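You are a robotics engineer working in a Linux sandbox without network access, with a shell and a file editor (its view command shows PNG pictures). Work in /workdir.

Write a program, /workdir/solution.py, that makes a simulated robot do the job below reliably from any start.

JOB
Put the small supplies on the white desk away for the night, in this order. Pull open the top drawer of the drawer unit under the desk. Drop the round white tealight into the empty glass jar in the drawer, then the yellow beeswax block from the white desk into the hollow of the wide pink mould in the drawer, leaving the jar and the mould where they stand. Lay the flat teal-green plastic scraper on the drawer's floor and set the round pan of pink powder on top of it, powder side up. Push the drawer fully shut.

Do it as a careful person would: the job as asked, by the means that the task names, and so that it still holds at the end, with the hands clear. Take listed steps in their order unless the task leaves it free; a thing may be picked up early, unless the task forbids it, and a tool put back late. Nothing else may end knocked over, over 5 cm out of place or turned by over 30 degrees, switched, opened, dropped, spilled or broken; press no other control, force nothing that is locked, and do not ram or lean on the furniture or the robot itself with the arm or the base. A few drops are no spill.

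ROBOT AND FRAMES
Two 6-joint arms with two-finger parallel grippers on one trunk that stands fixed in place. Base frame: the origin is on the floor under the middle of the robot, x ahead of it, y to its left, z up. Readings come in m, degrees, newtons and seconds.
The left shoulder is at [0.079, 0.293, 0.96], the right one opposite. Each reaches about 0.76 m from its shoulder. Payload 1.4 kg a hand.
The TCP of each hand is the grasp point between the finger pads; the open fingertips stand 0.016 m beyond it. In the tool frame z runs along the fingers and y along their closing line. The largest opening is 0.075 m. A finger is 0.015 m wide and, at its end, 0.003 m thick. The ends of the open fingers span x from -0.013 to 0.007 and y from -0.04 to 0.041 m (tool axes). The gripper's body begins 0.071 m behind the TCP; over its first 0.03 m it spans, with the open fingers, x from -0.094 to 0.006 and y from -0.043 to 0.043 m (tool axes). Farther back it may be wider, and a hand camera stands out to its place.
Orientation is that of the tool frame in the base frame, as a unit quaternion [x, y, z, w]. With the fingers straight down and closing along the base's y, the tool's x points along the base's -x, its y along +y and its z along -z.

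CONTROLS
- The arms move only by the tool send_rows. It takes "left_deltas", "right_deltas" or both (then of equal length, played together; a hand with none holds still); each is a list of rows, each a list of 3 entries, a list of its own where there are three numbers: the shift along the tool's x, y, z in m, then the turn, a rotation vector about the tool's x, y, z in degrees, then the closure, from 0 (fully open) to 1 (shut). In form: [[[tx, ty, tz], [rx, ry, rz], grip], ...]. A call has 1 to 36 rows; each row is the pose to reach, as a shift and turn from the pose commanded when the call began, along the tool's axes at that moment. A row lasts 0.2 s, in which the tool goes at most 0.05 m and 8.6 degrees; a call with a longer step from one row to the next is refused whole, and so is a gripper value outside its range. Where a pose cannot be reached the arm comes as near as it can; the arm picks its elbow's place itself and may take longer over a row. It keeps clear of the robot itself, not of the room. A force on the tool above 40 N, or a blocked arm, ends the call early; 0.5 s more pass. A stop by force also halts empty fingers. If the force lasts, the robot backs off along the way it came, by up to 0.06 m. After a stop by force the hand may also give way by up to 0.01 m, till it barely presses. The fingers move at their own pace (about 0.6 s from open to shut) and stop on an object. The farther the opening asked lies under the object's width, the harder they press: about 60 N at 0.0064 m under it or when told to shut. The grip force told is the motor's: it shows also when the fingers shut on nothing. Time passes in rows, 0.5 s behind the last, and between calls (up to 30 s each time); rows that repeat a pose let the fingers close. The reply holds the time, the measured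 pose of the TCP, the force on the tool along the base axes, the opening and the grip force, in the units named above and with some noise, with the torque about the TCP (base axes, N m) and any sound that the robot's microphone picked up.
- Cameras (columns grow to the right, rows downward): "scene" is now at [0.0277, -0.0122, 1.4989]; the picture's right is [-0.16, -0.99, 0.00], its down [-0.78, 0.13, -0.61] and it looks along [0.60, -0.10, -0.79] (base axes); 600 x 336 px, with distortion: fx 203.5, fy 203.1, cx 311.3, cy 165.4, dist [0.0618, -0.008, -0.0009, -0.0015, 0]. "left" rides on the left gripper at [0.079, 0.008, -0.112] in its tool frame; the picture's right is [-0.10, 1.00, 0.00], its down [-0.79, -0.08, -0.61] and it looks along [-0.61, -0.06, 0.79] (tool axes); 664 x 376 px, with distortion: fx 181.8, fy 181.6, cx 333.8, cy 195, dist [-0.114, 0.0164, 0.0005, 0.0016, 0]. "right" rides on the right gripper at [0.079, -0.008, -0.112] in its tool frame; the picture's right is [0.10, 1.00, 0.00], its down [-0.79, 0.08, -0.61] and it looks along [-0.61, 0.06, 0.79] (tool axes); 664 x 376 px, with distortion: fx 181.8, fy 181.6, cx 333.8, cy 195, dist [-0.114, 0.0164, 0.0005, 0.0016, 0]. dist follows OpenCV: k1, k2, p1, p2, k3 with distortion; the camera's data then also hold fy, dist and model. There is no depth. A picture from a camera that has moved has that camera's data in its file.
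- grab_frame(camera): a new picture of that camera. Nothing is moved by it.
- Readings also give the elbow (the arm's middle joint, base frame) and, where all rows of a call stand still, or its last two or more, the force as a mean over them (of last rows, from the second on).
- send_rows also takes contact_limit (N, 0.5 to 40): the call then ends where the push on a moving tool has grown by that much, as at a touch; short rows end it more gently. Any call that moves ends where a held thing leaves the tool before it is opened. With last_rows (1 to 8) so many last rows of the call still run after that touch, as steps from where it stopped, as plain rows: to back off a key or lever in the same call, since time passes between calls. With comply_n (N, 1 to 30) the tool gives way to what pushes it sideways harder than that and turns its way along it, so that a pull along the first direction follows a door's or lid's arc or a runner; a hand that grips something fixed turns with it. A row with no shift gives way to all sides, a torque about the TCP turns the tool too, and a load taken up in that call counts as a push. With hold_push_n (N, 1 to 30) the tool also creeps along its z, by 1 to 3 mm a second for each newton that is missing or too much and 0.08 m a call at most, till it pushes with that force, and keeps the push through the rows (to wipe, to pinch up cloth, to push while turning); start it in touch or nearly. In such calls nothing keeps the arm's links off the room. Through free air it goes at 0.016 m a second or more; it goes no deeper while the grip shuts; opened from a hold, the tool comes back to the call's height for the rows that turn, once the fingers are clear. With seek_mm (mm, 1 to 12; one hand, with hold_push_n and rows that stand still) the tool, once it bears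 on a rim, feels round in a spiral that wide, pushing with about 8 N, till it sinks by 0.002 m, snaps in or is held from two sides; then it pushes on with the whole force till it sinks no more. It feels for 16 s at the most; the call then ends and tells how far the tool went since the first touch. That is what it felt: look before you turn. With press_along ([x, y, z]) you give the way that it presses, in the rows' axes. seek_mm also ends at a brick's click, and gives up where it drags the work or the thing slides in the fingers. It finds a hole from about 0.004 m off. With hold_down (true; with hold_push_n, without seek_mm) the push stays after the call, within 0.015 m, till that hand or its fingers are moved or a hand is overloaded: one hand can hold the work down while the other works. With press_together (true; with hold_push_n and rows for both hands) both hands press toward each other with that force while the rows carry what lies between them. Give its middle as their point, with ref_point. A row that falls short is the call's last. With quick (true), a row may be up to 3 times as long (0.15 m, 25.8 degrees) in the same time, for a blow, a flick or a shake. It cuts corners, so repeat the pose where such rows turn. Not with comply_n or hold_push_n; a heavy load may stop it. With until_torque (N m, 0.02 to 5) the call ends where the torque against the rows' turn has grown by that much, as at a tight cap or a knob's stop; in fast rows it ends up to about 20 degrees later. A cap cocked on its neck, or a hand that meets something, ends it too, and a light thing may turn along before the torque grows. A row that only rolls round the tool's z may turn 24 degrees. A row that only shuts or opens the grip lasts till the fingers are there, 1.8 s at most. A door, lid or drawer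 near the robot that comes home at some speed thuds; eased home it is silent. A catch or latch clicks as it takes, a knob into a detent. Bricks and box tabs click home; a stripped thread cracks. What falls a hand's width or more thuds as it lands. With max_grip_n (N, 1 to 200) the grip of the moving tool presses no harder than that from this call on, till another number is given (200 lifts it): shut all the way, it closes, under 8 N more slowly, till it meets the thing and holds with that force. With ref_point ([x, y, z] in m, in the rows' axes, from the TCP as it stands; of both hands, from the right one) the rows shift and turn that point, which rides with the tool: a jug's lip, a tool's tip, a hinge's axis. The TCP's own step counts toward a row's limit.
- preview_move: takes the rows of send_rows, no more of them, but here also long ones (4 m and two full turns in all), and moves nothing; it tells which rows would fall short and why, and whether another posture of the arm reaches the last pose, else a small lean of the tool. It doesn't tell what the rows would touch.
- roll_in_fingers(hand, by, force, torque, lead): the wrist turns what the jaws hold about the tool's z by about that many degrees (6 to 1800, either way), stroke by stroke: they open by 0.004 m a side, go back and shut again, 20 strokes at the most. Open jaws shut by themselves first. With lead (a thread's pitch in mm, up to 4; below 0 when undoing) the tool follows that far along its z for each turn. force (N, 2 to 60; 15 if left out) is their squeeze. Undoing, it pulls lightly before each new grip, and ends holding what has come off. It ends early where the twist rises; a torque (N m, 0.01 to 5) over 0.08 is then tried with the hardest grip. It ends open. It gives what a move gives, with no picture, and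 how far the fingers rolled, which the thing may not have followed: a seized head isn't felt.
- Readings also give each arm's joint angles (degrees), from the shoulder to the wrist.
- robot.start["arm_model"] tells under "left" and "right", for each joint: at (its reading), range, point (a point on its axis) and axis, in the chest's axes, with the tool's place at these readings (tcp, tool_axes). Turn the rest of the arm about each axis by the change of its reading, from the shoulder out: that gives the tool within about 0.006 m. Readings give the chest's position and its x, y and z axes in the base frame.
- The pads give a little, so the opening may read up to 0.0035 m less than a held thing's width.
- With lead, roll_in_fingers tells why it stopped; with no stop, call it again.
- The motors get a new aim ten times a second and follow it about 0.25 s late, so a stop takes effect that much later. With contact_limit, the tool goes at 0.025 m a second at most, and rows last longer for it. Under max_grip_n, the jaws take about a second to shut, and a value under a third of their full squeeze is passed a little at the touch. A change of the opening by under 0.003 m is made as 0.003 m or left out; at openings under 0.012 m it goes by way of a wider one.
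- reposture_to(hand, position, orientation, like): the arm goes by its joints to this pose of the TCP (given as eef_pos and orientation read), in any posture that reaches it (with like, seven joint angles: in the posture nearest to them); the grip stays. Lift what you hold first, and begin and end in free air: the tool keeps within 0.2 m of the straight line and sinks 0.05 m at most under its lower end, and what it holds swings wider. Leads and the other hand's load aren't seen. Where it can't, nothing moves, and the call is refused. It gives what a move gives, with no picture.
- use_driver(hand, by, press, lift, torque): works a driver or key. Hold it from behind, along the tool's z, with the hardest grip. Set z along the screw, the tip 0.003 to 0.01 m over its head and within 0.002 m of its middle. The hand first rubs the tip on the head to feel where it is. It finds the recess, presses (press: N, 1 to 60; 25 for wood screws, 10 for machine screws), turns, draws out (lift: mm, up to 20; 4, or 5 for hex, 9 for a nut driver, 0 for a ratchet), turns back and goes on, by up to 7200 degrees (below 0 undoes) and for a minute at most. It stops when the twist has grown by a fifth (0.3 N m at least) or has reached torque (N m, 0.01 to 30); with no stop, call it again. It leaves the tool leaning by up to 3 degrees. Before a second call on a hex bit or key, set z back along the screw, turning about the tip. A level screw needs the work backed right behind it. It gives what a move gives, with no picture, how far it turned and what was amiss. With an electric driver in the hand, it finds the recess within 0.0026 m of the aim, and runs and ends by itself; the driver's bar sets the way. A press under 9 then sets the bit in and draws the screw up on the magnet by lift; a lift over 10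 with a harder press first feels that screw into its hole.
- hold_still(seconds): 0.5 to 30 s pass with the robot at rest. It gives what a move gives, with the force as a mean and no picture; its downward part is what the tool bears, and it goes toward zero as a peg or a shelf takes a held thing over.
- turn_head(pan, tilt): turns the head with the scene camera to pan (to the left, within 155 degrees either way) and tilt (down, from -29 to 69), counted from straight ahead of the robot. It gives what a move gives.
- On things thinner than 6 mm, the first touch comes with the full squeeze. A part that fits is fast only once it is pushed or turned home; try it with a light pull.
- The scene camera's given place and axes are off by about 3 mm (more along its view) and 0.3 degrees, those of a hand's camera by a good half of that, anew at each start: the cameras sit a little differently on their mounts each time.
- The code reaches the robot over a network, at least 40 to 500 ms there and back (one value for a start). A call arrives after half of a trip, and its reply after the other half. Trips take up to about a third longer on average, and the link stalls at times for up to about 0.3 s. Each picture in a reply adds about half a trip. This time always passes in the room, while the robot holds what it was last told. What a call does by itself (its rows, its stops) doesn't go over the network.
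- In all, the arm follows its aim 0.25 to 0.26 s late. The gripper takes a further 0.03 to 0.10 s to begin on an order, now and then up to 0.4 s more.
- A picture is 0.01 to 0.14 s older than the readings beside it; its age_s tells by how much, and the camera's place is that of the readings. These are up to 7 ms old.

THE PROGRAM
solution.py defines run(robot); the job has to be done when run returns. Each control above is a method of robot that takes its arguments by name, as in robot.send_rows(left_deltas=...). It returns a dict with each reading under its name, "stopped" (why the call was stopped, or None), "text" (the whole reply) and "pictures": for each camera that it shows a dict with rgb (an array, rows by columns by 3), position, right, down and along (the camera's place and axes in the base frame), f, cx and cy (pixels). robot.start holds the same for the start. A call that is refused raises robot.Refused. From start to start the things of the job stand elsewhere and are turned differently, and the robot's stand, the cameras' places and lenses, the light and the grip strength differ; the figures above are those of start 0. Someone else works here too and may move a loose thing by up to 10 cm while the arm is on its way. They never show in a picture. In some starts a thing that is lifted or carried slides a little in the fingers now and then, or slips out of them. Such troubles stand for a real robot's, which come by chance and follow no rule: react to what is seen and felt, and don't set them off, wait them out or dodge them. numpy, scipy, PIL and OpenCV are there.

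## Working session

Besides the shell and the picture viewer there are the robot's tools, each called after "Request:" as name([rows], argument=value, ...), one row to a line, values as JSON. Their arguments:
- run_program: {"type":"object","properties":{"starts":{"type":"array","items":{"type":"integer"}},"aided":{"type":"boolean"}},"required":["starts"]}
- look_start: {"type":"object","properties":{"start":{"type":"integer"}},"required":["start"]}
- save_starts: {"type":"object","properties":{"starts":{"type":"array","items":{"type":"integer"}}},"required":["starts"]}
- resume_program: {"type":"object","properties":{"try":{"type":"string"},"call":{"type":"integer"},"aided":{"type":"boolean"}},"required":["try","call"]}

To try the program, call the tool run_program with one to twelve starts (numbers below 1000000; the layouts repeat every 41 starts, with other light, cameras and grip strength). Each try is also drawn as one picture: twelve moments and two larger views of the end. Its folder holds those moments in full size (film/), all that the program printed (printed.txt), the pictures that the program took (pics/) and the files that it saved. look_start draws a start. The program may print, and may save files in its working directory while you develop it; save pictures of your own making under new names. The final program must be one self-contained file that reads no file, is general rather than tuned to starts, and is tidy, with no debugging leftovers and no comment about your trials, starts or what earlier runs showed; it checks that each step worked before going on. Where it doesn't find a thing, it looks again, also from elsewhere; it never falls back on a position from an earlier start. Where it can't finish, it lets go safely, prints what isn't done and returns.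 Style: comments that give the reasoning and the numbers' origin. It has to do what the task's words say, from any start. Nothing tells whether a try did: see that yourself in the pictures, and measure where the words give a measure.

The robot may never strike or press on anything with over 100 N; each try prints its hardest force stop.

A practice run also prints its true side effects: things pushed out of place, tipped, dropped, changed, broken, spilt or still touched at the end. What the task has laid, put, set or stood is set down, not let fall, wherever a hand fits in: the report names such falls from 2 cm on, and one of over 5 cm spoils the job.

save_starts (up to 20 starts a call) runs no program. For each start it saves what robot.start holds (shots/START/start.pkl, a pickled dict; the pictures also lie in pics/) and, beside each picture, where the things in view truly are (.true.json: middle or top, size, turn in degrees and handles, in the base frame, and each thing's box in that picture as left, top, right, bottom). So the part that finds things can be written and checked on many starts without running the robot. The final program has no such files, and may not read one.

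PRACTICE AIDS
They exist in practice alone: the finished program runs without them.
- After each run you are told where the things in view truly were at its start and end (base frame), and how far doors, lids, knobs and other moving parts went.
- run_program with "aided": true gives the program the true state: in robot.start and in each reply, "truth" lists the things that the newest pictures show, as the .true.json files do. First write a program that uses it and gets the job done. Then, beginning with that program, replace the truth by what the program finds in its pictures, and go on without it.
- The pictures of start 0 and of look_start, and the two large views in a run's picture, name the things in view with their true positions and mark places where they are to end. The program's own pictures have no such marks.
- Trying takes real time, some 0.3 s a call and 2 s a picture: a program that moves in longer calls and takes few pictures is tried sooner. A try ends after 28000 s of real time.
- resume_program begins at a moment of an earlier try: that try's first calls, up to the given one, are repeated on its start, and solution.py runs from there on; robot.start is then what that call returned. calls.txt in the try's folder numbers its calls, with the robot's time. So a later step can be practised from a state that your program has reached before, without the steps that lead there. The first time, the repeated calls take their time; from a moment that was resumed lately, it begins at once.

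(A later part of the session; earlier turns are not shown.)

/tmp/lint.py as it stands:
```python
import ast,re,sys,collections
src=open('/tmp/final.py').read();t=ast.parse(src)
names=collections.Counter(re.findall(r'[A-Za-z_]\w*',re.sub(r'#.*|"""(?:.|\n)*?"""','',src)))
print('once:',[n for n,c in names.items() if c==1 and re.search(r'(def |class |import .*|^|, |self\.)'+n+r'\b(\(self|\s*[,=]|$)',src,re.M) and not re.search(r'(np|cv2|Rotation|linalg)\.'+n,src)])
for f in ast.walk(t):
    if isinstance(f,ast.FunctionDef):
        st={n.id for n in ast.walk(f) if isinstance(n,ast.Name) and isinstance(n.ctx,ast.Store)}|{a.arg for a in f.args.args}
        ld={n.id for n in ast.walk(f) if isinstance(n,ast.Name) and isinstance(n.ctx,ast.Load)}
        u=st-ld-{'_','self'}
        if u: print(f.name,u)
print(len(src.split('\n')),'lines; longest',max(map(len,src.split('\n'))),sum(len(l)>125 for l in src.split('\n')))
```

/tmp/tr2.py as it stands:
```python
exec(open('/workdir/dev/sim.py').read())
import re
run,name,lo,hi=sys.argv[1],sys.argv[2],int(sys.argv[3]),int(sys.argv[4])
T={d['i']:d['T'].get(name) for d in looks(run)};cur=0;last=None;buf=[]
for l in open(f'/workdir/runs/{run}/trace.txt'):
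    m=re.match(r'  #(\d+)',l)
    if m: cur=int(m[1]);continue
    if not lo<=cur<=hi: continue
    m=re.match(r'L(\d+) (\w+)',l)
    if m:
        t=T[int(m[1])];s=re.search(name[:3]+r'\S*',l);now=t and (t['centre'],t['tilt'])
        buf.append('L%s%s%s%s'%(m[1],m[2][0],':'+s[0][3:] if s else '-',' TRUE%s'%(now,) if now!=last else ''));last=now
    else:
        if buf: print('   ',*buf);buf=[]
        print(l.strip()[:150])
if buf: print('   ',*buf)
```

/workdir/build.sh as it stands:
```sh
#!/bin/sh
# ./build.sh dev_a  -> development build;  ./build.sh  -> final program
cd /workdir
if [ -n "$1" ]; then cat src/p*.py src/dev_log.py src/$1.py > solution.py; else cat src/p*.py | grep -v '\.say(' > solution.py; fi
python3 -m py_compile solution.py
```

Request:
run_program(starts=[11,34,37,38], aided=true)

```text
start 11: the program ran to its end; ended at 658 s after 379 calls; force stops 0; side effects: none; picture: runs/036_start11/film.png
truly, at the start (base frame, m): top drawer unit drawer middle [0.43, 0.508, 0.554], slid to 0.0 (shut 0.0, open 0.535); tealight middle [0.367, 0.367, 0.758], turned -106.0 degrees; yellow beeswax block middle [0.5, 0.353, 0.758], turned 64.0 degrees; green plastic wax scraper middle [0.186, 0.462, 0.753], turned 137.0 degrees; pan of pink mica middle [0.235, 0.374, 0.756], turned 20.0 degrees; red glue tape roller middle [0.457, 0.46, 0.758], turned 0.0 degrees; warming plate cord middle [0.29, 0.599, 0.757]
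truly, at the end (base frame, m): top drawer unit drawer middle [0.43, 0.508, 0.554], slid to -0.0 (shut 0.0, open 0.535); spare candle jar middle [0.492, 0.672, 0.571], turned -94.0 degrees; flat pink lotus mould middle [0.38, 0.587, 0.555], turned 177.0 degrees; green plastic wax scraper middle [0.459, 0.477, 0.541], turned -47.0 degrees; pan of pink mica middle [0.46, 0.48, 0.55], turned -137.0 degrees; blue hand fan middle [0.003, 0.725, 0.768], turned 16.0 degrees; fan rotor middle [-0.011, 0.773, 0.768], turned to 0.0 degrees (shut 0.0, open 360.0); warming plate cord middle [0.29, 0.599, 0.757]; warming plate middle [-0.213, 0.688, 0.804], turned 2.0 degrees
truly, parts that move: top drawer unit drawer slides from 0 (shut) to 535 (open) mm: 0 at the start, 0 to 535 on the way, -0 at the end; fan rotor turns from 0 (shut) to 360 (open) degrees: 0 at the start, 0 to 0 on the way, 0 at the end; middle drawer unit drawer slides from 0 (shut) to 535 (open) mm: 0 at the start, 0 to 0 on the way, 0 at the end; back wick peg jaw turns from 0 (shut) to 14 (open) degrees: -0 at the start, -0 to -0 on the way, -0 at the end; middle wick peg jaw turns from 0 (shut) to 14 (open) degrees: -0 at the start, -0 to -0 on the way, -0 at the end; front wick peg jaw turns from 0 (shut) to 14 (open) degrees: -0 at the start, -0 to -0 on the way, -0 at the end; dial turns from 0 (shut) to 355 (open) degrees: 0 at the start, 0 to 0 on the way, 0 at the end; fan button slides from 0 (shut) to 2 (open) mm: -0 at the start, -0 to -0 on the way, -0 at the end

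start 34: the program ran to its end; ended at 575 s after 286 calls; force stops 0; side effects: none; picture: runs/036_start34/film.png
truly, at the start (base frame, m): top drawer unit drawer middle [0.48, 0.408, 0.554], slid to 0.0 (shut 0.0, open 0.535); tealight middle [0.363, 0.293, 0.758], turned 32.0 degrees; yellow beeswax block middle [0.668, 0.181, 0.758], turned 149.0 degrees; green plastic wax scraper middle [0.459, 0.349, 0.753], turned -154.0 degrees; pan of pink mica middle [0.236, 0.231, 0.756], turned 85.0 degrees; warming plate cord middle [0.34, 0.499, 0.757]; red glue tape roller middle [0.595, 0.319, 0.758], turned 0.0 degrees; dial middle [0.49, 0.6, 0.798], turned to 0.0 degrees (shut 0.0, open 355.0); kitchen timer middle [0.49, 0.6, 0.767], turned 0.0 degrees
truly, at the end (base frame, m): top drawer unit drawer middle [0.48, 0.408, 0.554], slid to -0.0 (shut 0.0, open 0.535); green plastic wax scraper middle [0.387, 0.47, 0.541], turned 164.0 degrees; pan of pink mica middle [0.387, 0.466, 0.55], turned 78.0 degrees; blue hand fan middle [0.053, 0.625, 0.768], turned 16.0 degrees; warming plate middle [-0.163, 0.588, 0.804], turned 2.0 degrees; warming plate cord middle [0.34, 0.499, 0.757]; tall rosebud mould middle [-0.046, 0.812, 0.78], turned 0.0 degrees; wick case lid middle [0.305, 0.768, 0.785], turned to -0.0 degrees (shut 0.0, open 125.0)
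truly, parts that move: top drawer unit drawer slides from 0 (shut) to 535 (open) mm: 0 at the start, 0 to 535 on the way, -0 at the end; dial turns from 0 (shut) to 355 (open) degrees: 0 at the start, 0 to 0 on the way, 0 at the end; fan rotor turns from 0 (shut) to 360 (open) degrees: 0 at the start, 0 to 0 on the way, 0 at the end; wick case lid turns from 0 (shut) to 125 (open) degrees: -0 at the start, -0 to -0 on the way, -0 at the end; scale lamp key slides from 0 (shut) to 2 (open) mm: -0 at the start, -0 to -0 on the way, -0 at the end; middle drawer unit drawer slides from 0 (shut) to 535 (open) mm: 0 at the start, 0 to 0 on the way, 0 at the end; front wick peg jaw turns from 0 (shut) to 14 (open) degrees: -0 at the start, -0 to -0 on the way, -0 at the end; middle wick peg jaw turns from 0 (shut) to 14 (open) degrees: -0 at the start, -0 to -0 on the way, -0 at the end

start 37: the program ran to its end; ended at 1091 s after 474 calls; force stops 0; side effects: none; picture: runs/036_start37/film.png
truly, at the start (base frame, m): top drawer unit drawer middle [0.48, 0.508, 0.554], slid to 0.0 (shut 0.0, open 0.535); tealight middle [0.244, 0.272, 0.758], turned 107.0 degrees; yellow beeswax block middle [0.451, 0.38, 0.758], turned 95.0 degrees; green plastic wax scraper middle [0.213, 0.455, 0.753], turned 60.0 degrees; pan of pink mica middle [0.207, 0.366, 0.756], turned 92.0 degrees; red glue tape roller middle [0.469, 0.46, 0.758], turned 0.0 degrees; warming plate cord middle [0.34, 0.599, 0.757]; dial middle [0.49, 0.7, 0.798], turned to 0.0 degrees (shut 0.0, open 355.0); kitchen timer middle [0.49, 0.7, 0.767], turned 0.0 degrees; warming plate plug middle [0.658, 0.674, 0.807], turned 0.0 degrees
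truly, at the end (base frame, m): top drawer unit drawer middle [0.48, 0.508, 0.554], slid to -0.0 (shut 0.0, open 0.535); tealight middle [0.571, 0.501, 0.553], turned 176.0 degrees; spare candle jar middle [0.57, 0.503, 0.571], turned -179.0 degrees; yellow beeswax block middle [0.468, 0.687, 0.56], turned -15.0 degrees; flat pink lotus mould middle [0.463, 0.688, 0.555], turned -174.0 degrees; green plastic wax scraper middle [0.479, 0.558, 0.541], turned -151.0 degrees; pan of pink mica middle [0.48, 0.556, 0.55], turned -3.0 degrees; blue hand fan middle [0.053, 0.725, 0.768], turned 16.0 degrees; fan rotor middle [0.039, 0.773, 0.768], turned to 0.0 degrees (shut 0.0, open 360.0); warming plate middle [-0.163, 0.688, 0.804], turned 2.0 degrees; warming plate cord middle [0.34, 0.599, 0.757]
truly, parts that move: top drawer unit drawer slides from 0 (shut) to 535 (open) mm: 0 at the start, 0 to 535 on the way, -0 at the end; dial turns from 0 (shut) to 355 (open) degrees: 0 at the start, 0 to 0 on the way, 0 at the end; fan rotor turns from 0 (shut) to 360 (open) degrees: 0 at the start, 0 to 0 on the way, 0 at the end; middle drawer unit drawer slides from 0 (shut) to 535 (open) mm: 0 at the start, 0 to 0 on the way, 0 at the end; back wick peg jaw turns from 0 (shut) to 14 (open) degrees: -0 at the start, -0 to -0 on the way, -0 at the end; middle wick peg jaw turns from 0 (shut) to 14 (open) degrees: -0 at the start, -0 to -0 on the way, -0 at the end; front wick peg jaw turns from 0 (shut) to 14 (open) degrees: -0 at the start, -0 to -0 on the way, -0 at the end; fan button slides from 0 (shut) to 2 (open) mm: -0 at the start, -0 to -0 on the way, -0 at the end

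start 38: the program ran to its end; ended at 1188 s after 504 calls; force stops 0; side effects: none; picture: runs/036_start38/film.png
truly, at the start (base frame, m): top drawer unit drawer middle [0.48, 0.508, 0.554], slid to 0.0 (shut 0.0, open 0.535); tealight middle [0.215, 0.266, 0.758], turned -155.0 degrees; yellow beeswax block middle [0.467, 0.373, 0.758], turned -161.0 degrees; green plastic wax scraper middle [0.337, 0.476, 0.753], turned 148.0 degrees; pan of pink mica middle [0.211, 0.445, 0.756], turned -171.0 degrees; red glue tape roller middle [0.48, 0.46, 0.758], turned 0.0 degrees; warming plate cord middle [0.34, 0.599, 0.757]; dial middle [0.49, 0.7, 0.798], turned to 0.0 degrees (shut 0.0, open 355.0)
truly, at the end (base frame, m): top drawer unit drawer middle [0.48, -0.027, 0.554], slid to 0.535 (shut 0.0, open 0.535); spare candle jar middle [0.53, -0.033, 0.571], turned -25.0 degrees; yellow beeswax block middle [0.467, 0.373, 0.758], turned -161.0 degrees; flat pink lotus mould middle [0.382, 0.022, 0.555], turned 100.0 degrees; green plastic wax scraper middle [0.337, 0.476, 0.753], turned 148.0 degrees; top drawer unit drawer inside top [0.48, 0.038, 0.537], turned 0.0 degrees; pan of pink mica middle [0.211, 0.445, 0.756], turned -171.0 degrees; blue hand fan middle [0.053, 0.725, 0.768], turned 16.0 degrees; warming plate middle [-0.163, 0.688, 0.804], turned 2.0 degrees; warming plate cord middle [0.34, 0.599, 0.757]
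truly, parts that move: top drawer unit drawer slides from 0 (shut) to 535 (open) mm: 0 at the start, 0 to 535 on the way, 535 at the end; dial turns from 0 (shut) to 355 (open) degrees: 0 at the start, 0 to 0 on the way, 0 at the end; fan rotor turns from 0 (shut) to 360 (open) degrees: 0 at the start, 0 to 0 on the way, 0 at the end; middle drawer unit drawer slides from 0 (shut) to 535 (open) mm: 0 at the start, 0 to 0 on the way, 0 at the end; front wick peg jaw turns from 0 (shut) to 14 (open) degrees: -0 at the start, -0 to -0 on the way, -0 at the end; middle wick peg jaw turns from 0 (shut) to 14 (open) degrees: -0 at the start, -0 to -0 on the way, -0 at the end; back wick peg jaw turns from 0 (shut) to 14 (open) degrees: -0 at the start, -0 to -0 on the way, -0 at the end; fan button slides from 0 (shut) to 2 (open) mm: -0 at the start, -0 to -0 on the way, -0 at the end
Stopped because the tealight is nowhere to be seen. Not done: drop the tealight into the jar; drop the beeswax block into the mould; lay the scraper in the drawer; set the pan on the scraper; push the drawer shut.
```

```bash
cd /workdir && grep 'SHOVED' runs/036_*/trace.txt | cut -c1-150; python3 dev/judge.py 036 | cut -c1-170; python3 /tmp/tr2.py 036_start38 tealight 55 510 | cut -c1-330 | head -50
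```

```text
runs/036_start11/trace.txt:SHOVED scraper [0.16, 0.446, 0.753]
runs/036_start11/trace.txt:SHOVED pan [0.174, 0.373, 0.756]
runs/036_start34/trace.txt:SHOVED pan [0.181, 0.236, 0.756]
runs/036_start37/trace.txt:SHOVED tealight [0.184, 0.275, 0.758]
runs/036_start37/trace.txt:SHOVED scraper [0.165, 0.438, 0.753]
runs/036_start37/trace.txt:SHOVED pan [0.186, 0.362, 0.756]
runs/036_start38/trace.txt:SHOVED tealight [0.159, 0.278, 0.758]
036_start11 hd-90 t657 tea 5 z0.544 t0|blk 2 z0.552 t0|scr z0.537|pan 3 z0.544 t0 |mv j0 m0 r0 |dr -0.0000 F15 moves 4 drags 6 slips 0 J [-0.44  0.06] M [-0.36 -0.05] 
036_start34 hd-90 t0 tea 4 z0.544 t0|blk 2 z0.552 t0|scr z0.537|pan 4 z0.544 t0 |mv j0 m0 r0 |dr -0.0000 F17 moves 6 drags 2 slips 0 J [-0.25  0.05] M [-0.43  0.03] 
036_start37 hd-90 t1089 tea 2 z0.544 t0|blk 5 z0.552 t0|scr z0.537|pan 2 z0.544 t0 |mv j0 m0 r0 |dr -0.0000 F18 moves 6 drags 10 slips 0 J [-0.27  0.09] M [-0.46 -0.02] 
036_start38 hd-90 t1186 tea 433 z0.750 t0|blk 203 z0.750 t0|scr z0.750|pan 130 z0.750 t0 |mv j0 m0 r0 |dr 0.5350 F16 moves 0 drags 8 slips 0 J [-0.27  0.05] M [-0.32 -0.1
    L58r- TRUE([0.215, 0.266, 0.758], 0)
drag tealight left [0.224  0.2572 0.784 ] [-0.4807  0.3129 -0.8192] [-0.0464  0.      0.    ]
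    L63l:[1,-2] L66l:[1,-2] L69l:[1,-2]
borne [ 0.0064 -0.0073 -0.0102]
    L81h- TRUE([0.2, 0.268, 0.758], 0) L85l:[6,-2]
drag tealight left [0.2135 0.261  0.784 ] [-0.4807  0.3129 -0.8192] [-0.0342 -0.0044  0.    ]
    L89l:[7,-2] L92l:[8,-2] L96l:[9,-3]
borne [ 0.0081 -0.0082 -0.011 ]
    L108h- TRUE([0.187, 0.267, 0.758], 0) L112l:[7,-1]
drag tealight left [0.202  0.2609 0.784 ] [-0.4807  0.3129 -0.8192] [-0.021  -0.0042  0.    ]
    L116l:[8,-1] L119l:[9,-2] L122l:[10,-2]
borne [ 0.0124 -0.0122 -0.014 ]
    L135h- TRUE([0.159, 0.278, 0.758], 0)
SHOVED tealight [0.159, 0.278, 0.758]
    L139l- L142h- L146l- L150l- L156r- L162l- L166l:[17,2]
drag tealight left [0.1829 0.2762 0.7838] [-0.4531  0.2113 -0.866 ] [0.0846 0.0308 0.    ]
    L170l- L173l- L176l- L180l- L183h- L187l:[15,6]
drag tealight left [0.1815 0.2787 0.784 ] [-0.4531  0.3517 -0.8192] [0.0846 0.0308 0.    ]
    L191l- L194l- L197l- L202l- L205h- L209l- L213l- L219r:[4,-3]
AFRESH
    L223h- L225h- L229l- L232h- L236l:[13,5]
drag tealight left [0.1813 0.2793 0.783 ] [-0.5896  0.256  -0.766 ] [0.0846 0.0308 0.    ]
    L240l- L243l- L246l- L250l- L253h- L257l- L261l- L267r- L273l- L277l- L280h- L284l- L289r- L293r- L297r- L302l- L306l- L309h- L313l- L317l- L323r:[9,-6]
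AFRESH
    L327h- L329h- L333l- L336h- L340l:[13,6]
drag tealight left [0.1813 0.2796 0.783 ] [-0.5904  0.2542 -0.766 ] [0.0846 0.0308 0.    ]
    L344l- L347l- L350l- L354l- L357h- L361l- L365l- L372r:[13,-11]
drag tealight left [0.1823 0.2699 0.7822] [-0.6241 -0.1538 -0.766 ] [0.0846 0.0308 0.    ]
    L378l- L381l- L384l- L388l- L391h- L396l- L400l- L406r- L412l- L416l- L419h- L423l- L428r- L432r- L436r- L441l- L445l- L448h- L452l- L456l- L462r- L468l- L472l- L475h- L479l- L484r- L488r- L492r- L497l- L501l-
```

```bash
cd /workdir && ./build.sh && cp solution.py /tmp/final.py && python3 /tmp/lint.py; diff /tmp/solution_032.py solution.py; md5sum solution.py; python3 - <<'EOF'
import numpy as np
r=np.random.default_rng(2024);L=r.permutation(41)
S=[int(41*r.integers(50,24000)+l) for l in L]
for k in range(0,41,10): print(S[k:k+10],[s%41 for s in S[k:k+10]])
EOF
```

```text
once: ['like', 'contact_limit', 'cval', 'mode', 'borderMode', 'truncate', 'returnPoints', 'interpolation', 'default', 'its']
2048 lines; longest 122 0
925,926c925,928
<     """Whether the furniture, or a thing named in `also`, stands between `eye` and each point."""
<     solids, names = world.solids(), ("desk", "unit", "panel", "near_wall", "far_wall", "front_wall") + also
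---
>     """Whether the furniture, the robot's stand or a thing named in `also` is between `eye` and each point."""
>     # The stand overhangs the desk, and it hides less than the arms have to keep clear of.
>     solids = {**world.solids(), "platform": (0, 0, 0, 0.157, 0.427, 0, 0.81, 0.89)}
>     names = ("desk", "unit", "panel", "near_wall", "far_wall", "front_wall", "platform") + also
1538c1540,1542
<             spots = thing.pos + np.stack([-thing.width / 5 * unit(shift), np.zeros(3), -0.008 * toward])
---
>             # Under the edge of the robot's stand the hand leans back, and it may take a long thing by its front.
>             spots = thing.pos + np.stack([-thing.width / 5 * unit(shift), np.zeros(3), -0.008 * toward,
>                                           (thing.length - thing.width) / 2 * unit(shift)])
1540c1544
<                                            rad(np.arange(0, 71, 5)), rad(np.arange(-90, 91, 15)), np.arange(3))
---
>                                            rad(np.arange(-50, 71, 5)), rad(np.arange(-90, 91, 15)), np.arange(4))
1546c1550
<             cost = slick + 0.5 * tilt ** 2 + 0.1 * roll ** 2 + 0.2 * spot + np.max(
---
>             cost = slick + 0.5 * tilt ** 2 + 0.1 * roll ** 2 + np.array([0, 0.2, 0.4, 1.5])[spot] + np.max(
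55bc59c871692b7b5f66bef802342dc9  solution.py
[271343, 787395, 794674, 436950, 265575, 65732, 265293, 150004, 71634, 770712] [5, 31, 12, 13, 18, 9, 23, 26, 7, 35]
[460837, 954191, 261468, 379949, 874964, 607350, 283188, 366846, 761851, 359110] [38, 39, 11, 2, 24, 17, 1, 19, 30, 32]
[480479, 482474, 461639, 480371, 949563, 239059, 884070, 194186, 79659, 313097] [0, 27, 20, 15, 3, 29, 28, 10, 37, 21]
[242806, 630020, 183481, 202943, 891184, 799926, 545907, 900191, 367016, 72141] [4, 14, 6, 34, 8, 16, 33, 36, 25, 22]
[820901] [40]
```

```bash
cd /workdir && md5sum solution.py && wc -l solution.py && ls runs | tail -15
```

```text
55bc59c871692b7b5f66bef802342dc9  solution.py
2047 solution.py
032_start634902
032_start777001
032_start871246
032_start905113
032_start91563
033_start871246
034_start871246
035_start11
035_start34
035_start37
035_start38
036_start11
036_start34
036_start37
036_start38
```

Request:
run_program(starts=[271343,787395,794674,436950,265575,65732,265293,150004,71634,770712])

```text
start 271343: the program ran to its end; ended at 437 s after 225 calls; force stops 0; side effects: none; picture: runs/037_start271343/film.png
truly, at the start (base frame, m): top drawer unit drawer middle [0.48, 0.608, 0.554], slid to 0.0 (shut 0.0, open 0.535); tealight middle [0.464, 0.506, 0.758], turned 47.0 degrees; yellow beeswax block middle [0.433, 0.412, 0.758], turned -14.0 degrees; green plastic wax scraper middle [0.573, 0.526, 0.753], turned -23.0 degrees; pan of pink mica middle [0.292, 0.6, 0.756], turned -105.0 degrees; warming plate cord middle [0.34, 0.699, 0.757]; fan button middle [0.059, 0.804, 0.779], slid to -0.0 (shut 0.0, open 0.002); blue hand fan middle [0.053, 0.825, 0.768], turned 16.0 degrees; fan rotor middle [0.039, 0.873, 0.768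], turned to 0.0 degrees (shut 0.0, open 360.0); warming plate middle [-0.163, 0.788, 0.804], turned 2.0 degrees
truly, at the end (base frame, m): top drawer unit drawer middle [0.48, 0.608, 0.554], slid to 0.0 (shut 0.0, open 0.535); blue hand fan middle [0.053, 0.825, 0.768], turned 16.0 degrees; warming plate middle [-0.163, 0.788, 0.804], turned 2.0 degrees; warming plate cord middle [0.34, 0.699, 0.757]
truly, parts that move: top drawer unit drawer slides from 0 (shut) to 535 (open) mm: 0 at the start, 0 to 535 on the way, 0 at the end; fan button slides from 0 (shut) to 2 (open) mm: -0 at the start, -0 to -0 on the way, -0 at the end; fan rotor turns from 0 (shut) to 360 (open) degrees: 0 at the start, 0 to 0 on the way, 0 at the end; middle drawer unit drawer slides from 0 (shut) to 535 (open) mm: 0 at the start, 0 to 0 on the way, 0 at the end; back wick peg jaw turns from 0 (shut) to 14 (open) degrees: -0 at the start, -0 to -0 on the way, -0 at the end; middle wick peg jaw turns from 0 (shut) to 14 (open) degrees: -0 at the start, -0 to -0 on the way, -0 at the end; front wick peg jaw turns from 0 (shut) to 14 (open) degrees: -0 at the start, -0 to -0 on the way, -0 at the end; dial turns from 0 (shut) to 355 (open) degrees: 0 at the start, 0 to 0 on the way, 0 at the end

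start 787395: the program ran to its end; ended at 471 s after 236 calls; force stops 0; side effects: none; picture: runs/037_start787395/film.png
truly, at the start (base frame, m): top drawer unit drawer middle [0.84, 0.162, 0.554], slid to 0.0 (shut 0.0, open 0.535); tealight middle [0.576, 0.192, 0.758], turned -114.0 degrees; yellow beeswax block middle [0.481, 0.174, 0.758], turned -33.0 degrees; green plastic wax scraper middle [0.586, 0.333, 0.753], turned -145.0 degrees; pan of pink mica middle [0.463, 0.384, 0.756], turned -19.0 degrees; red glue tape roller middle [0.755, 0.179, 0.758], turned -45.0 degrees
truly, at the end (base frame, m): top drawer unit drawer middle [0.84, 0.162, 0.554], slid to -0.0 (shut 0.0, open 0.535)
truly, parts that move: top drawer unit drawer slides from 0 (shut) to 535 (open) mm: 0 at the start, 0 to 535 on the way, -0 at the end; middle drawer unit drawer slides from 0 (shut) to 535 (open) mm: 0 at the start, 0 to 0 on the way, 0 at the end; back wick peg jaw turns from 0 (shut) to 14 (open) degrees: -0 at the start, -0 to -0 on the way, -0 at the end; middle wick peg jaw turns from 0 (shut) to 14 (open) degrees: -0 at the start, -0 to -0 on the way, -0 at the end; front wick peg jaw turns from 0 (shut) to 14 (open) degrees: -0 at the start, -0 to -0 on the way, -0 at the end; dial turns from 0 (shut) to 355 (open) degrees: 0 at the start, 0 to 0 on the way, 0 at the end; fan rotor turns from 0 (shut) to 360 (open) degrees: 0 at the start, 0 to 0 on the way, 0 at the end

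start 794674: the program ran to its end; ended at 420 s after 231 calls; force stops 0; side effects: none; picture: runs/037_start794674/film.png
truly, at the start (base frame, m): top drawer unit drawer middle [0.84, 0.161, 0.554], slid to 0.0 (shut 0.0, open 0.535); tealight middle [0.552, 0.231, 0.758], turned 149.0 degrees; yellow beeswax block middle [0.68, 0.059, 0.758], turned -56.0 degrees; green plastic wax scraper middle [0.651, 0.368, 0.753], turned 146.0 degrees; pan of pink mica middle [0.542, 0.402, 0.756], turned -41.0 degrees
truly, at the end (base frame, m): top drawer unit drawer middle [0.84, 0.161, 0.554], slid to -0.0 (shut 0.0, open 0.535)
truly, parts that move: top drawer unit drawer slides from 0 (shut) to 535 (open) mm: 0 at the start, 0 to 535 on the way, -0 at the end; middle drawer unit drawer slides from 0 (shut) to 535 (open) mm: 0 at the start, 0 to 0 on the way, 0 at the end; back wick peg jaw turns from 0 (shut) to 14 (open) degrees: -0 at the start, -0 to -0 on the way, -0 at the end; middle wick peg jaw turns from 0 (shut) to 14 (open) degrees: -0 at the start, -0 to -0 on the way, -0 at the end; front wick peg jaw turns from 0 (shut) to 14 (open) degrees: -0 at the start, -0 to -0 on the way, -0 at the end; dial turns from 0 (shut) to 355 (open) degrees: 0 at the start, 0 to 0 on the way, 0 at the end; fan rotor turns from 0 (shut) to 360 (open) degrees: 0 at the start, 0 to 0 on the way, 0 at the end; wick case lid turns from 0 (shut) to 125 (open) degrees: -0 at the start, -0 to -0 on the way, -0 at the end

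start 436950: the program ran to its end; ended at 477 s after 220 calls; force stops 0; side effects: none; picture: runs/037_start436950/film.png
truly, at the start (base frame, m): top drawer unit drawer middle [0.42, -0.608, 0.554], slid to 0.0 (shut 0.0, open 0.535); tealight middle [0.393, -0.385, 0.758], turned 85.0 degrees; yellow beeswax block middle [0.365, -0.467, 0.758], turned 3.0 degrees; green plastic wax scraper middle [0.495, -0.502, 0.753], turned 2.0 degrees; pan of pink mica middle [0.521, -0.354, 0.756], turned 64.0 degrees; red glue tape roller middle [0.305, -0.52, 0.758], turned 180.0 degrees; warming plate plug middle [0.242, -0.774, 0.807], turned 180.0 degrees; dial middle [0.41, -0.8, 0.798], turned to 0.0 degrees (shut 0.0, open 355.0); kitchen timer middle [0.41, -0.8, 0.767], turned 180.0 degrees
truly, at the end (base frame, m): top drawer unit drawer middle [0.42, -0.608, 0.554], slid to -0.0 (shut 0.0, open 0.535); red glue tape roller middle [0.305, -0.52, 0.758], turned 180.0 degrees; warming plate plug middle [0.242, -0.774, 0.807], turned 180.0 degrees
truly, parts that move: top drawer unit drawer slides from 0 (shut) to 535 (open) mm: 0 at the start, 0 to 535 on the way, -0 at the end; dial turns from 0 (shut) to 355 (open) degrees: 0 at the start, 0 to 0 on the way, 0 at the end; middle drawer unit drawer slides from 0 (shut) to 535 (open) mm: 0 at the start, 0 to 0 on the way, 0 at the end; back wick peg jaw turns from 0 (shut) to 14 (open) degrees: -0 at the start, -0 to -0 on the way, -0 at the end; middle wick peg jaw turns from 0 (shut) to 14 (open) degrees: -0 at the start, -0 to -0 on the way, -0 at the end; front wick peg jaw turns from 0 (shut) to 14 (open) degrees: -0 at the start, -0 to -0 on the way, -0 at the end

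start 265575: the program ran to its end; ended at 465 s after 230 calls; force stops 0; side effects: none; picture: runs/037_start265575/film.png
truly, at the start (base frame, m): top drawer unit drawer middle [0.53, 0.658, 0.554], slid to 0.0 (shut 0.0, open 0.535); tealight middle [0.619, 0.513, 0.758], turned 97.0 degrees; yellow beeswax block middle [0.621, 0.396, 0.758], turned -21.0 degrees; green plastic wax scraper middle [0.484, 0.598, 0.753], turned -32.0 degrees; pan of pink mica middle [0.421, 0.404, 0.756], turned -164.0 degrees; warming plate cord middle [0.39, 0.749, 0.757]; red glue tape roller middle [0.645, 0.576, 0.758], turned 0.0 degrees
truly, at the end (base frame, m): top drawer unit drawer middle [0.53, 0.658, 0.554], slid to 0.0 (shut 0.0, open 0.535); warming plate middle [-0.113, 0.838, 0.804], turned 2.0 degrees
truly, parts that move: top drawer unit drawer slides from 0 (shut) to 535 (open) mm: 0 at the start, 0 to 535 on the way, 0 at the end; middle drawer unit drawer slides from 0 (shut) to 535 (open) mm: 0 at the start, 0 to 0 on the way, 0 at the end; back wick peg jaw turns from 0 (shut) to 14 (open) degrees: -0 at the start, -0 to -0 on the way, -0 at the end; middle wick peg jaw turns from 0 (shut) to 14 (open) degrees: -0 at the start, -0 to -0 on the way, -0 at the end; front wick peg jaw turns from 0 (shut) to 14 (open) degrees: -0 at the start, -0 to -0 on the way, -0 at the end; dial turns from 0 (shut) to 355 (open) degrees: 0 at the start, 0 to 0 on the way, 0 at the end; wick case lid turns from 0 (shut) to 125 (open) degrees: -0 at the start, -0 to -0 on the way, -0 at the end

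start 65732: the program ran to its end; ended at 437 s after 219 calls; force stops 0; side effects: none; picture: runs/037_start65732/film.png
truly, at the start (base frame, m): top drawer unit drawer middle [0.38, 0.608, 0.554], slid to 0.0 (shut 0.0, open 0.535); tealight middle [0.418, 0.443, 0.758], turned 172.0 degrees; yellow beeswax block middle [0.361, 0.455, 0.758], turned -91.0 degrees; green plastic wax scraper middle [0.395, 0.594, 0.753], turned -70.0 degrees; pan of pink mica middle [0.288, 0.49, 0.756], turned 17.0 degrees; red glue tape roller middle [0.495, 0.62, 0.758], turned 0.0 degrees; warming plate cord middle [0.24, 0.699, 0.757]; dial middle [0.39, 0.8, 0.798], turned to 0.0 degrees (shut 0.0, open 355.0); kitchen timer middle [0.39, 0.8, 0.767], turned 0.0 degrees; warming plate plug middle [0.558, 0.774, 0.807], turned 0.0 degrees
truly, at the end (base frame, m): top drawer unit drawer middle [0.38, 0.608, 0.554], slid to -0.0 (shut 0.0, open 0.535); warming plate cord middle [0.24, 0.699, 0.757]; blue hand fan middle [-0.047, 0.825, 0.768], turned 16.0 degrees; fan rotor middle [-0.061, 0.873, 0.768], turned to 0.0 degrees (shut 0.0, open 360.0)
truly, parts that move: top drawer unit drawer slides from 0 (shut) to 535 (open) mm: 0 at the start, 0 to 535 on the way, -0 at the end; dial turns from 0 (shut) to 355 (open) degrees: 0 at the start, 0 to 0 on the way, 0 at the end; fan rotor turns from 0 (shut) to 360 (open) degrees: 0 at the start, 0 to 0 on the way, 0 at the end; middle drawer unit drawer slides from 0 (shut) to 535 (open) mm: 0 at the start, 0 to 0 on the way, 0 at the end; back wick peg jaw turns from 0 (shut) to 14 (open) degrees: -0 at the start, -0 to -0 on the way, -0 at the end; middle wick peg jaw turns from 0 (shut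) to 14 (open) degrees: -0 at the start, -0 to -0 on the way, -0 at the end; front wick peg jaw turns from 0 (shut) to 14 (open) degrees: -0 at the start, -0 to -0 on the way, -0 at the end; wick case lid turns from 0 (shut) to 125 (open) degrees: -0 at the start, -0 to -0 on the way, -0 at the end

start 265293: the program ran to its end; ended at 484 s after 235 calls; force stops 0; side effects: none; picture: runs/037_start265293/film.png
truly, at the start (base frame, m): top drawer unit drawer middle [0.53, 0.558, 0.554], slid to 0.0 (shut 0.0, open 0.535); tealight middle [0.483, 0.364, 0.758], turned -126.0 degrees; yellow beeswax block middle [0.649, 0.337, 0.758], turned 47.0 degrees; green plastic wax scraper middle [0.503, 0.469, 0.753], turned 51.0 degrees; pan of pink mica middle [0.332, 0.361, 0.756], turned -61.0 degrees; fan button middle [0.109, 0.754, 0.779], slid to -0.0 (shut 0.0, open 0.002); blue hand fan middle [0.103, 0.775, 0.768], turned 16.0 degrees; warming plate cord middle [0.39, 0.649, 0.757]; fan rotor middle [0.089, 0.823, 0.768], turned to 0.0 degrees (shut 0.0, open 360.0); warming plate middle [-0.113, 0.738, 0.804], turned 2.0 degrees; wick case lid middle [0.355, 0.918, 0.785], turned to -0.0 degrees (shut 0.0, open 125.0); cream wick case middle [0.357, 0.915, 0.765], turned -13.0 degrees; wax chunk middle [0.177, 0.983, 0.797], turned 63.0 degrees; dial middle [0.54, 0.75, 0.798], turned to 0.0 degrees (shut 0.0, open 355.0); scale lamp key middle [0.283, 0.982, 0.782], slid to -0.0 (shut 0.0, open 0.002); kitchen timer middle [0.54, 0.75, 0.767], turned 0.0 degrees
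truly, at the end (base frame, m): top drawer unit drawer middle [0.53, 0.558, 0.554], slid to 0.0 (shut 0.0, open 0.535); warming plate middle [-0.113, 0.738, 0.804], turned 2.0 degrees; warming plate cord middle [0.39, 0.649, 0.757]
truly, parts that move: top drawer unit drawer slides from 0 (shut) to 535 (open) mm: 0 at the start, 0 to 535 on the way, 0 at the end; fan button slides from 0 (shut) to 2 (open) mm: -0 at the start, -0 to -0 on the way, -0 at the end; fan rotor turns from 0 (shut) to 360 (open) degrees: 0 at the start, 0 to 0 on the way, 0 at the end; wick case lid turns from 0 (shut) to 125 (open) degrees: -0 at the start, -0 to -0 on the way, -0 at the end; dial turns from 0 (shut) to 355 (open) degrees: 0 at the start, 0 to 0 on the way, 0 at the end; scale lamp key slides from 0 (shut) to 2 (open) mm: -0 at the start, -0 to -0 on the way, -0 at the end; middle drawer unit drawer slides from 0 (shut) to 535 (open) mm: 0 at the start, 0 to 0 on the way, 0 at the end; back wick peg jaw turns from 0 (shut) to 14 (open) degrees: -0 at the start, -0 to -0 on the way, -0 at the end

start 150004: the program ran to its end; ended at 388 s after 209 calls; force stops 0; side effects: none; picture: runs/037_start150004/film.png
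truly, at the start (base frame, m): top drawer unit drawer middle [0.52, -0.608, 0.554], slid to 0.0 (shut 0.0, open 0.535); tealight middle [0.65, -0.364, 0.758], turned -83.0 degrees; yellow beeswax block middle [0.581, -0.405, 0.758], turned -71.0 degrees; green plastic wax scraper middle [0.618, -0.547, 0.753], turned -19.0 degrees; pan of pink mica middle [0.596, -0.473, 0.756], turned -4.0 degrees; red glue tape roller middle [0.405, -0.485, 0.758], turned 180.0 degrees; warming plate plug middle [0.342, -0.774, 0.807], turned 180.0 degrees
truly, at the end (base frame, m): top drawer unit drawer middle [0.52, -0.608, 0.554], slid to -0.0 (shut 0.0, open 0.535); spare candle jar middle [0.436, -0.805, 0.571], turned 99.0 degrees; warming plate plug middle [0.342, -0.774, 0.807], turned 180.0 degrees; red glue tape roller middle [0.405, -0.485, 0.758], turned 180.0 degrees
truly, parts that move: top drawer unit drawer slides from 0 (shut) to 535 (open) mm: 0 at the start, 0 to 535 on the way, -0 at the end; middle drawer unit drawer slides from 0 (shut) to 535 (open) mm: 0 at the start, 0 to 0 on the way, 0 at the end; front wick peg jaw turns from 0 (shut) to 14 (open) degrees: -0 at the start, -0 to -0 on the way, -0 at the end; back wick peg jaw turns from 0 (shut) to 14 (open) degrees: -0 at the start, -0 to -0 on the way, -0 at the end; middle wick peg jaw turns from 0 (shut) to 14 (open) degrees: -0 at the start, -0 to -0 on the way, -0 at the end; dial turns from 0 (shut) to 355 (open) degrees: 0 at the start, 0 to 0 on the way, 0 at the end; wick case lid turns from 0 (shut) to 125 (open) degrees: -0 at the start, -0 to -0 on the way, -0 at the end

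start 71634: the program ran to its end; ended at 430 s after 230 calls; force stops 0; side effects: none; picture: runs/037_start71634/film.png
truly, at the start (base frame, m): top drawer unit drawer middle [0.47, -0.658, 0.554], slid to 0.0 (shut 0.0, open 0.535); tealight middle [0.523, -0.52, 0.758], turned -80.0 degrees; yellow beeswax block middle [0.355, -0.572, 0.758], turned 113.0 degrees; green plastic wax scraper middle [0.468, -0.603, 0.753], turned 63.0 degrees; pan of pink mica middle [0.696, -0.503, 0.756], turned 170.0 degrees; red glue tape roller middle [0.355, -0.683, 0.758], turned 180.0 degrees
truly, at the end (base frame, m): top drawer unit drawer middle [0.47, -0.658, 0.554], slid to -0.0 (shut 0.0, open 0.535); red glue tape roller middle [0.355, -0.683, 0.758], turned 180.0 degrees; warming plate plug middle [0.292, -0.824, 0.807], turned -180.0 degrees
truly, parts that move: top drawer unit drawer slides from 0 (shut) to 535 (open) mm: 0 at the start, 0 to 535 on the way, -0 at the end; middle drawer unit drawer slides from 0 (shut) to 535 (open) mm: 0 at the start, 0 to 0 on the way, 0 at the end; front wick peg jaw turns from 0 (shut) to 14 (open) degrees: -0 at the start, -0 to -0 on the way, -0 at the end; back wick peg jaw turns from 0 (shut) to 14 (open) degrees: -0 at the start, -0 to -0 on the way, -0 at the end; middle wick peg jaw turns from 0 (shut) to 14 (open) degrees: -0 at the start, -0 to -0 on the way, -0 at the end; dial turns from 0 (shut) to 355 (open) degrees: 0 at the start, 0 to 0 on the way, 0 at the end; wick case lid turns from 0 (shut) to 125 (open) degrees: -0 at the start, -0 to -0 on the way, -0 at the end

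start 770712: the program ran to its end; ended at 501 s after 233 calls; force stops 0; side effects: none; picture: runs/037_start770712/film.png
truly, at the start (base frame, m): top drawer unit drawer middle [0.53, 0.658, 0.554], slid to 0.0 (shut 0.0, open 0.535); tealight middle [0.38, 0.432, 0.758], turned 166.0 degrees; yellow beeswax block middle [0.571, 0.4, 0.758], turned -6.0 degrees; green plastic wax scraper middle [0.331, 0.633, 0.753], turned 69.0 degrees; pan of pink mica middle [0.269, 0.524, 0.756], turned 159.0 degrees; fan button middle [0.109, 0.854, 0.779], slid to -0.0 (shut 0.0, open 0.002); warming plate cord middle [0.39, 0.749, 0.757]; blue hand fan middle [0.103, 0.875, 0.768], turned 16.0 degrees; warming plate middle [-0.113, 0.838, 0.804], turned 2.0 degrees; fan rotor middle [0.089, 0.923, 0.768], turned to 0.0 degrees (shut 0.0, open 360.0)
truly, at the end (base frame, m): top drawer unit drawer middle [0.53, 0.658, 0.554], slid to -0.0 (shut 0.0, open 0.535); warming plate middle [-0.113, 0.838, 0.804], turned 2.0 degrees
truly, parts that move: top drawer unit drawer slides from 0 (shut) to 535 (open) mm: 0 at the start, 0 to 535 on the way, -0 at the end; fan button slides from 0 (shut) to 2 (open) mm: -0 at the start, -0 to -0 on the way, -0 at the end; fan rotor turns from 0 (shut) to 360 (open) degrees: 0 at the start, 0 to 0 on the way, 0 at the end; middle drawer unit drawer slides from 0 (shut) to 535 (open) mm: 0 at the start, 0 to 0 on the way, 0 at the end; back wick peg jaw turns from 0 (shut) to 14 (open) degrees: -0 at the start, -0 to -0 on the way, -0 at the end; middle wick peg jaw turns from 0 (shut) to 14 (open) degrees: -0 at the start, -0 to -0 on the way, -0 at the end; front wick peg jaw turns from 0 (shut) to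 14 (open) degrees: -0 at the start, -0 to -0 on the way, -0 at the end; dial turns from 0 (shut) to 355 (open) degrees: 0 at the start, 0 to 0 on the way, 0 at the end
```

```bash
cd /workdir && for d in runs/037_*; do echo "== $d"; cat $d/printed.txt; done; python3 dev/sheet.py /tmp/m.png runs/037_start*; cat dev/sheet.py; ls runs/037_start271343 runs/037_start271343/pics | head -80
```

```text
== runs/037_start150004
== runs/037_start265293
== runs/037_start265575
== runs/037_start271343
== runs/037_start436950
== runs/037_start65732
== runs/037_start71634
== runs/037_start770712
== runs/037_start787395
== runs/037_start794674
"""Contact sheet of un-aided tries: for each, the last three hand pictures that show pink and teal together in the drawer, and the last of all."""
import sys,glob,json,cv2,numpy as np
out,runs=sys.argv[1],sys.argv[2:]
rows=[]
for r in runs:
    fs=sorted(f for f in glob.glob(r+'/pics/*.png') if 'scene' not in f)
    keep=[]
    for f in fs:
        j=json.load(open(f[:-4]+'.json'))
        im=cv2.imread(f); h=cv2.cvtColor(im,cv2.COLOR_BGR2HSV)
        teal=((h[...,0]>70)&(h[...,0]<100)&(h[...,1]>90)).sum()
        if teal>250: keep.append(f)
    # the picture after the pan was let go is the last one of those that looks steeply down
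    f=keep[-1]
    im=cv2.imread(f); cv2.putText(im,r.split('/')[-1]+' '+f.split('/')[-1][:-4],(5,18),0,0.55,(0,0,255),2)
    rows.append(im)
while len(rows)%3: rows.append(rows[0]*0)
cv2.imwrite(out,np.vstack([np.hstack(rows[i:i+3]) for i in range(0,len(rows),3)]))
runs/037_start271343:
calls.txt
film
film.png
pics
printed.txt
solution.py

runs/037_start271343/pics:
000_left.json
000_left.png
000_right.json
000_right.png
000_scene.json
000_scene.png
008_scene.json
008_scene.png
010_scene.json
010_scene.png
012_scene.json
012_scene.png
014_left.json
014_left.png
016_right.json
016_right.png
022_left.json
022_left.png
039_right.json
039_right.png
062_scene.json
062_scene.png
067_left.json
067_left.png
072_left.json
072_left.png
077_left.json
077_left.png
080_left.json
080_left.png
092_left.json
092_left.png
095_left.json
095_left.png
098_left.json
098_left.png
113_left.json
113_left.png
118_left.json
118_left.png
121_left.json
121_left.png
131_left.json
131_left.png
134_left.json
134_left.png
144_left.json
144_left.png
149_left.json
149_left.png
152_left.json
152_left.png
158_left.json
158_left.png
161_left.json
161_left.png
177_left.json
177_left.png
194_left.json
194_left.png
199_left.json
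199_left.png
202_left.json
202_left.png
217_left.json
217_left.png
221_left.json
221_left.png
224_left.json
224_left.png
233_left.json
```

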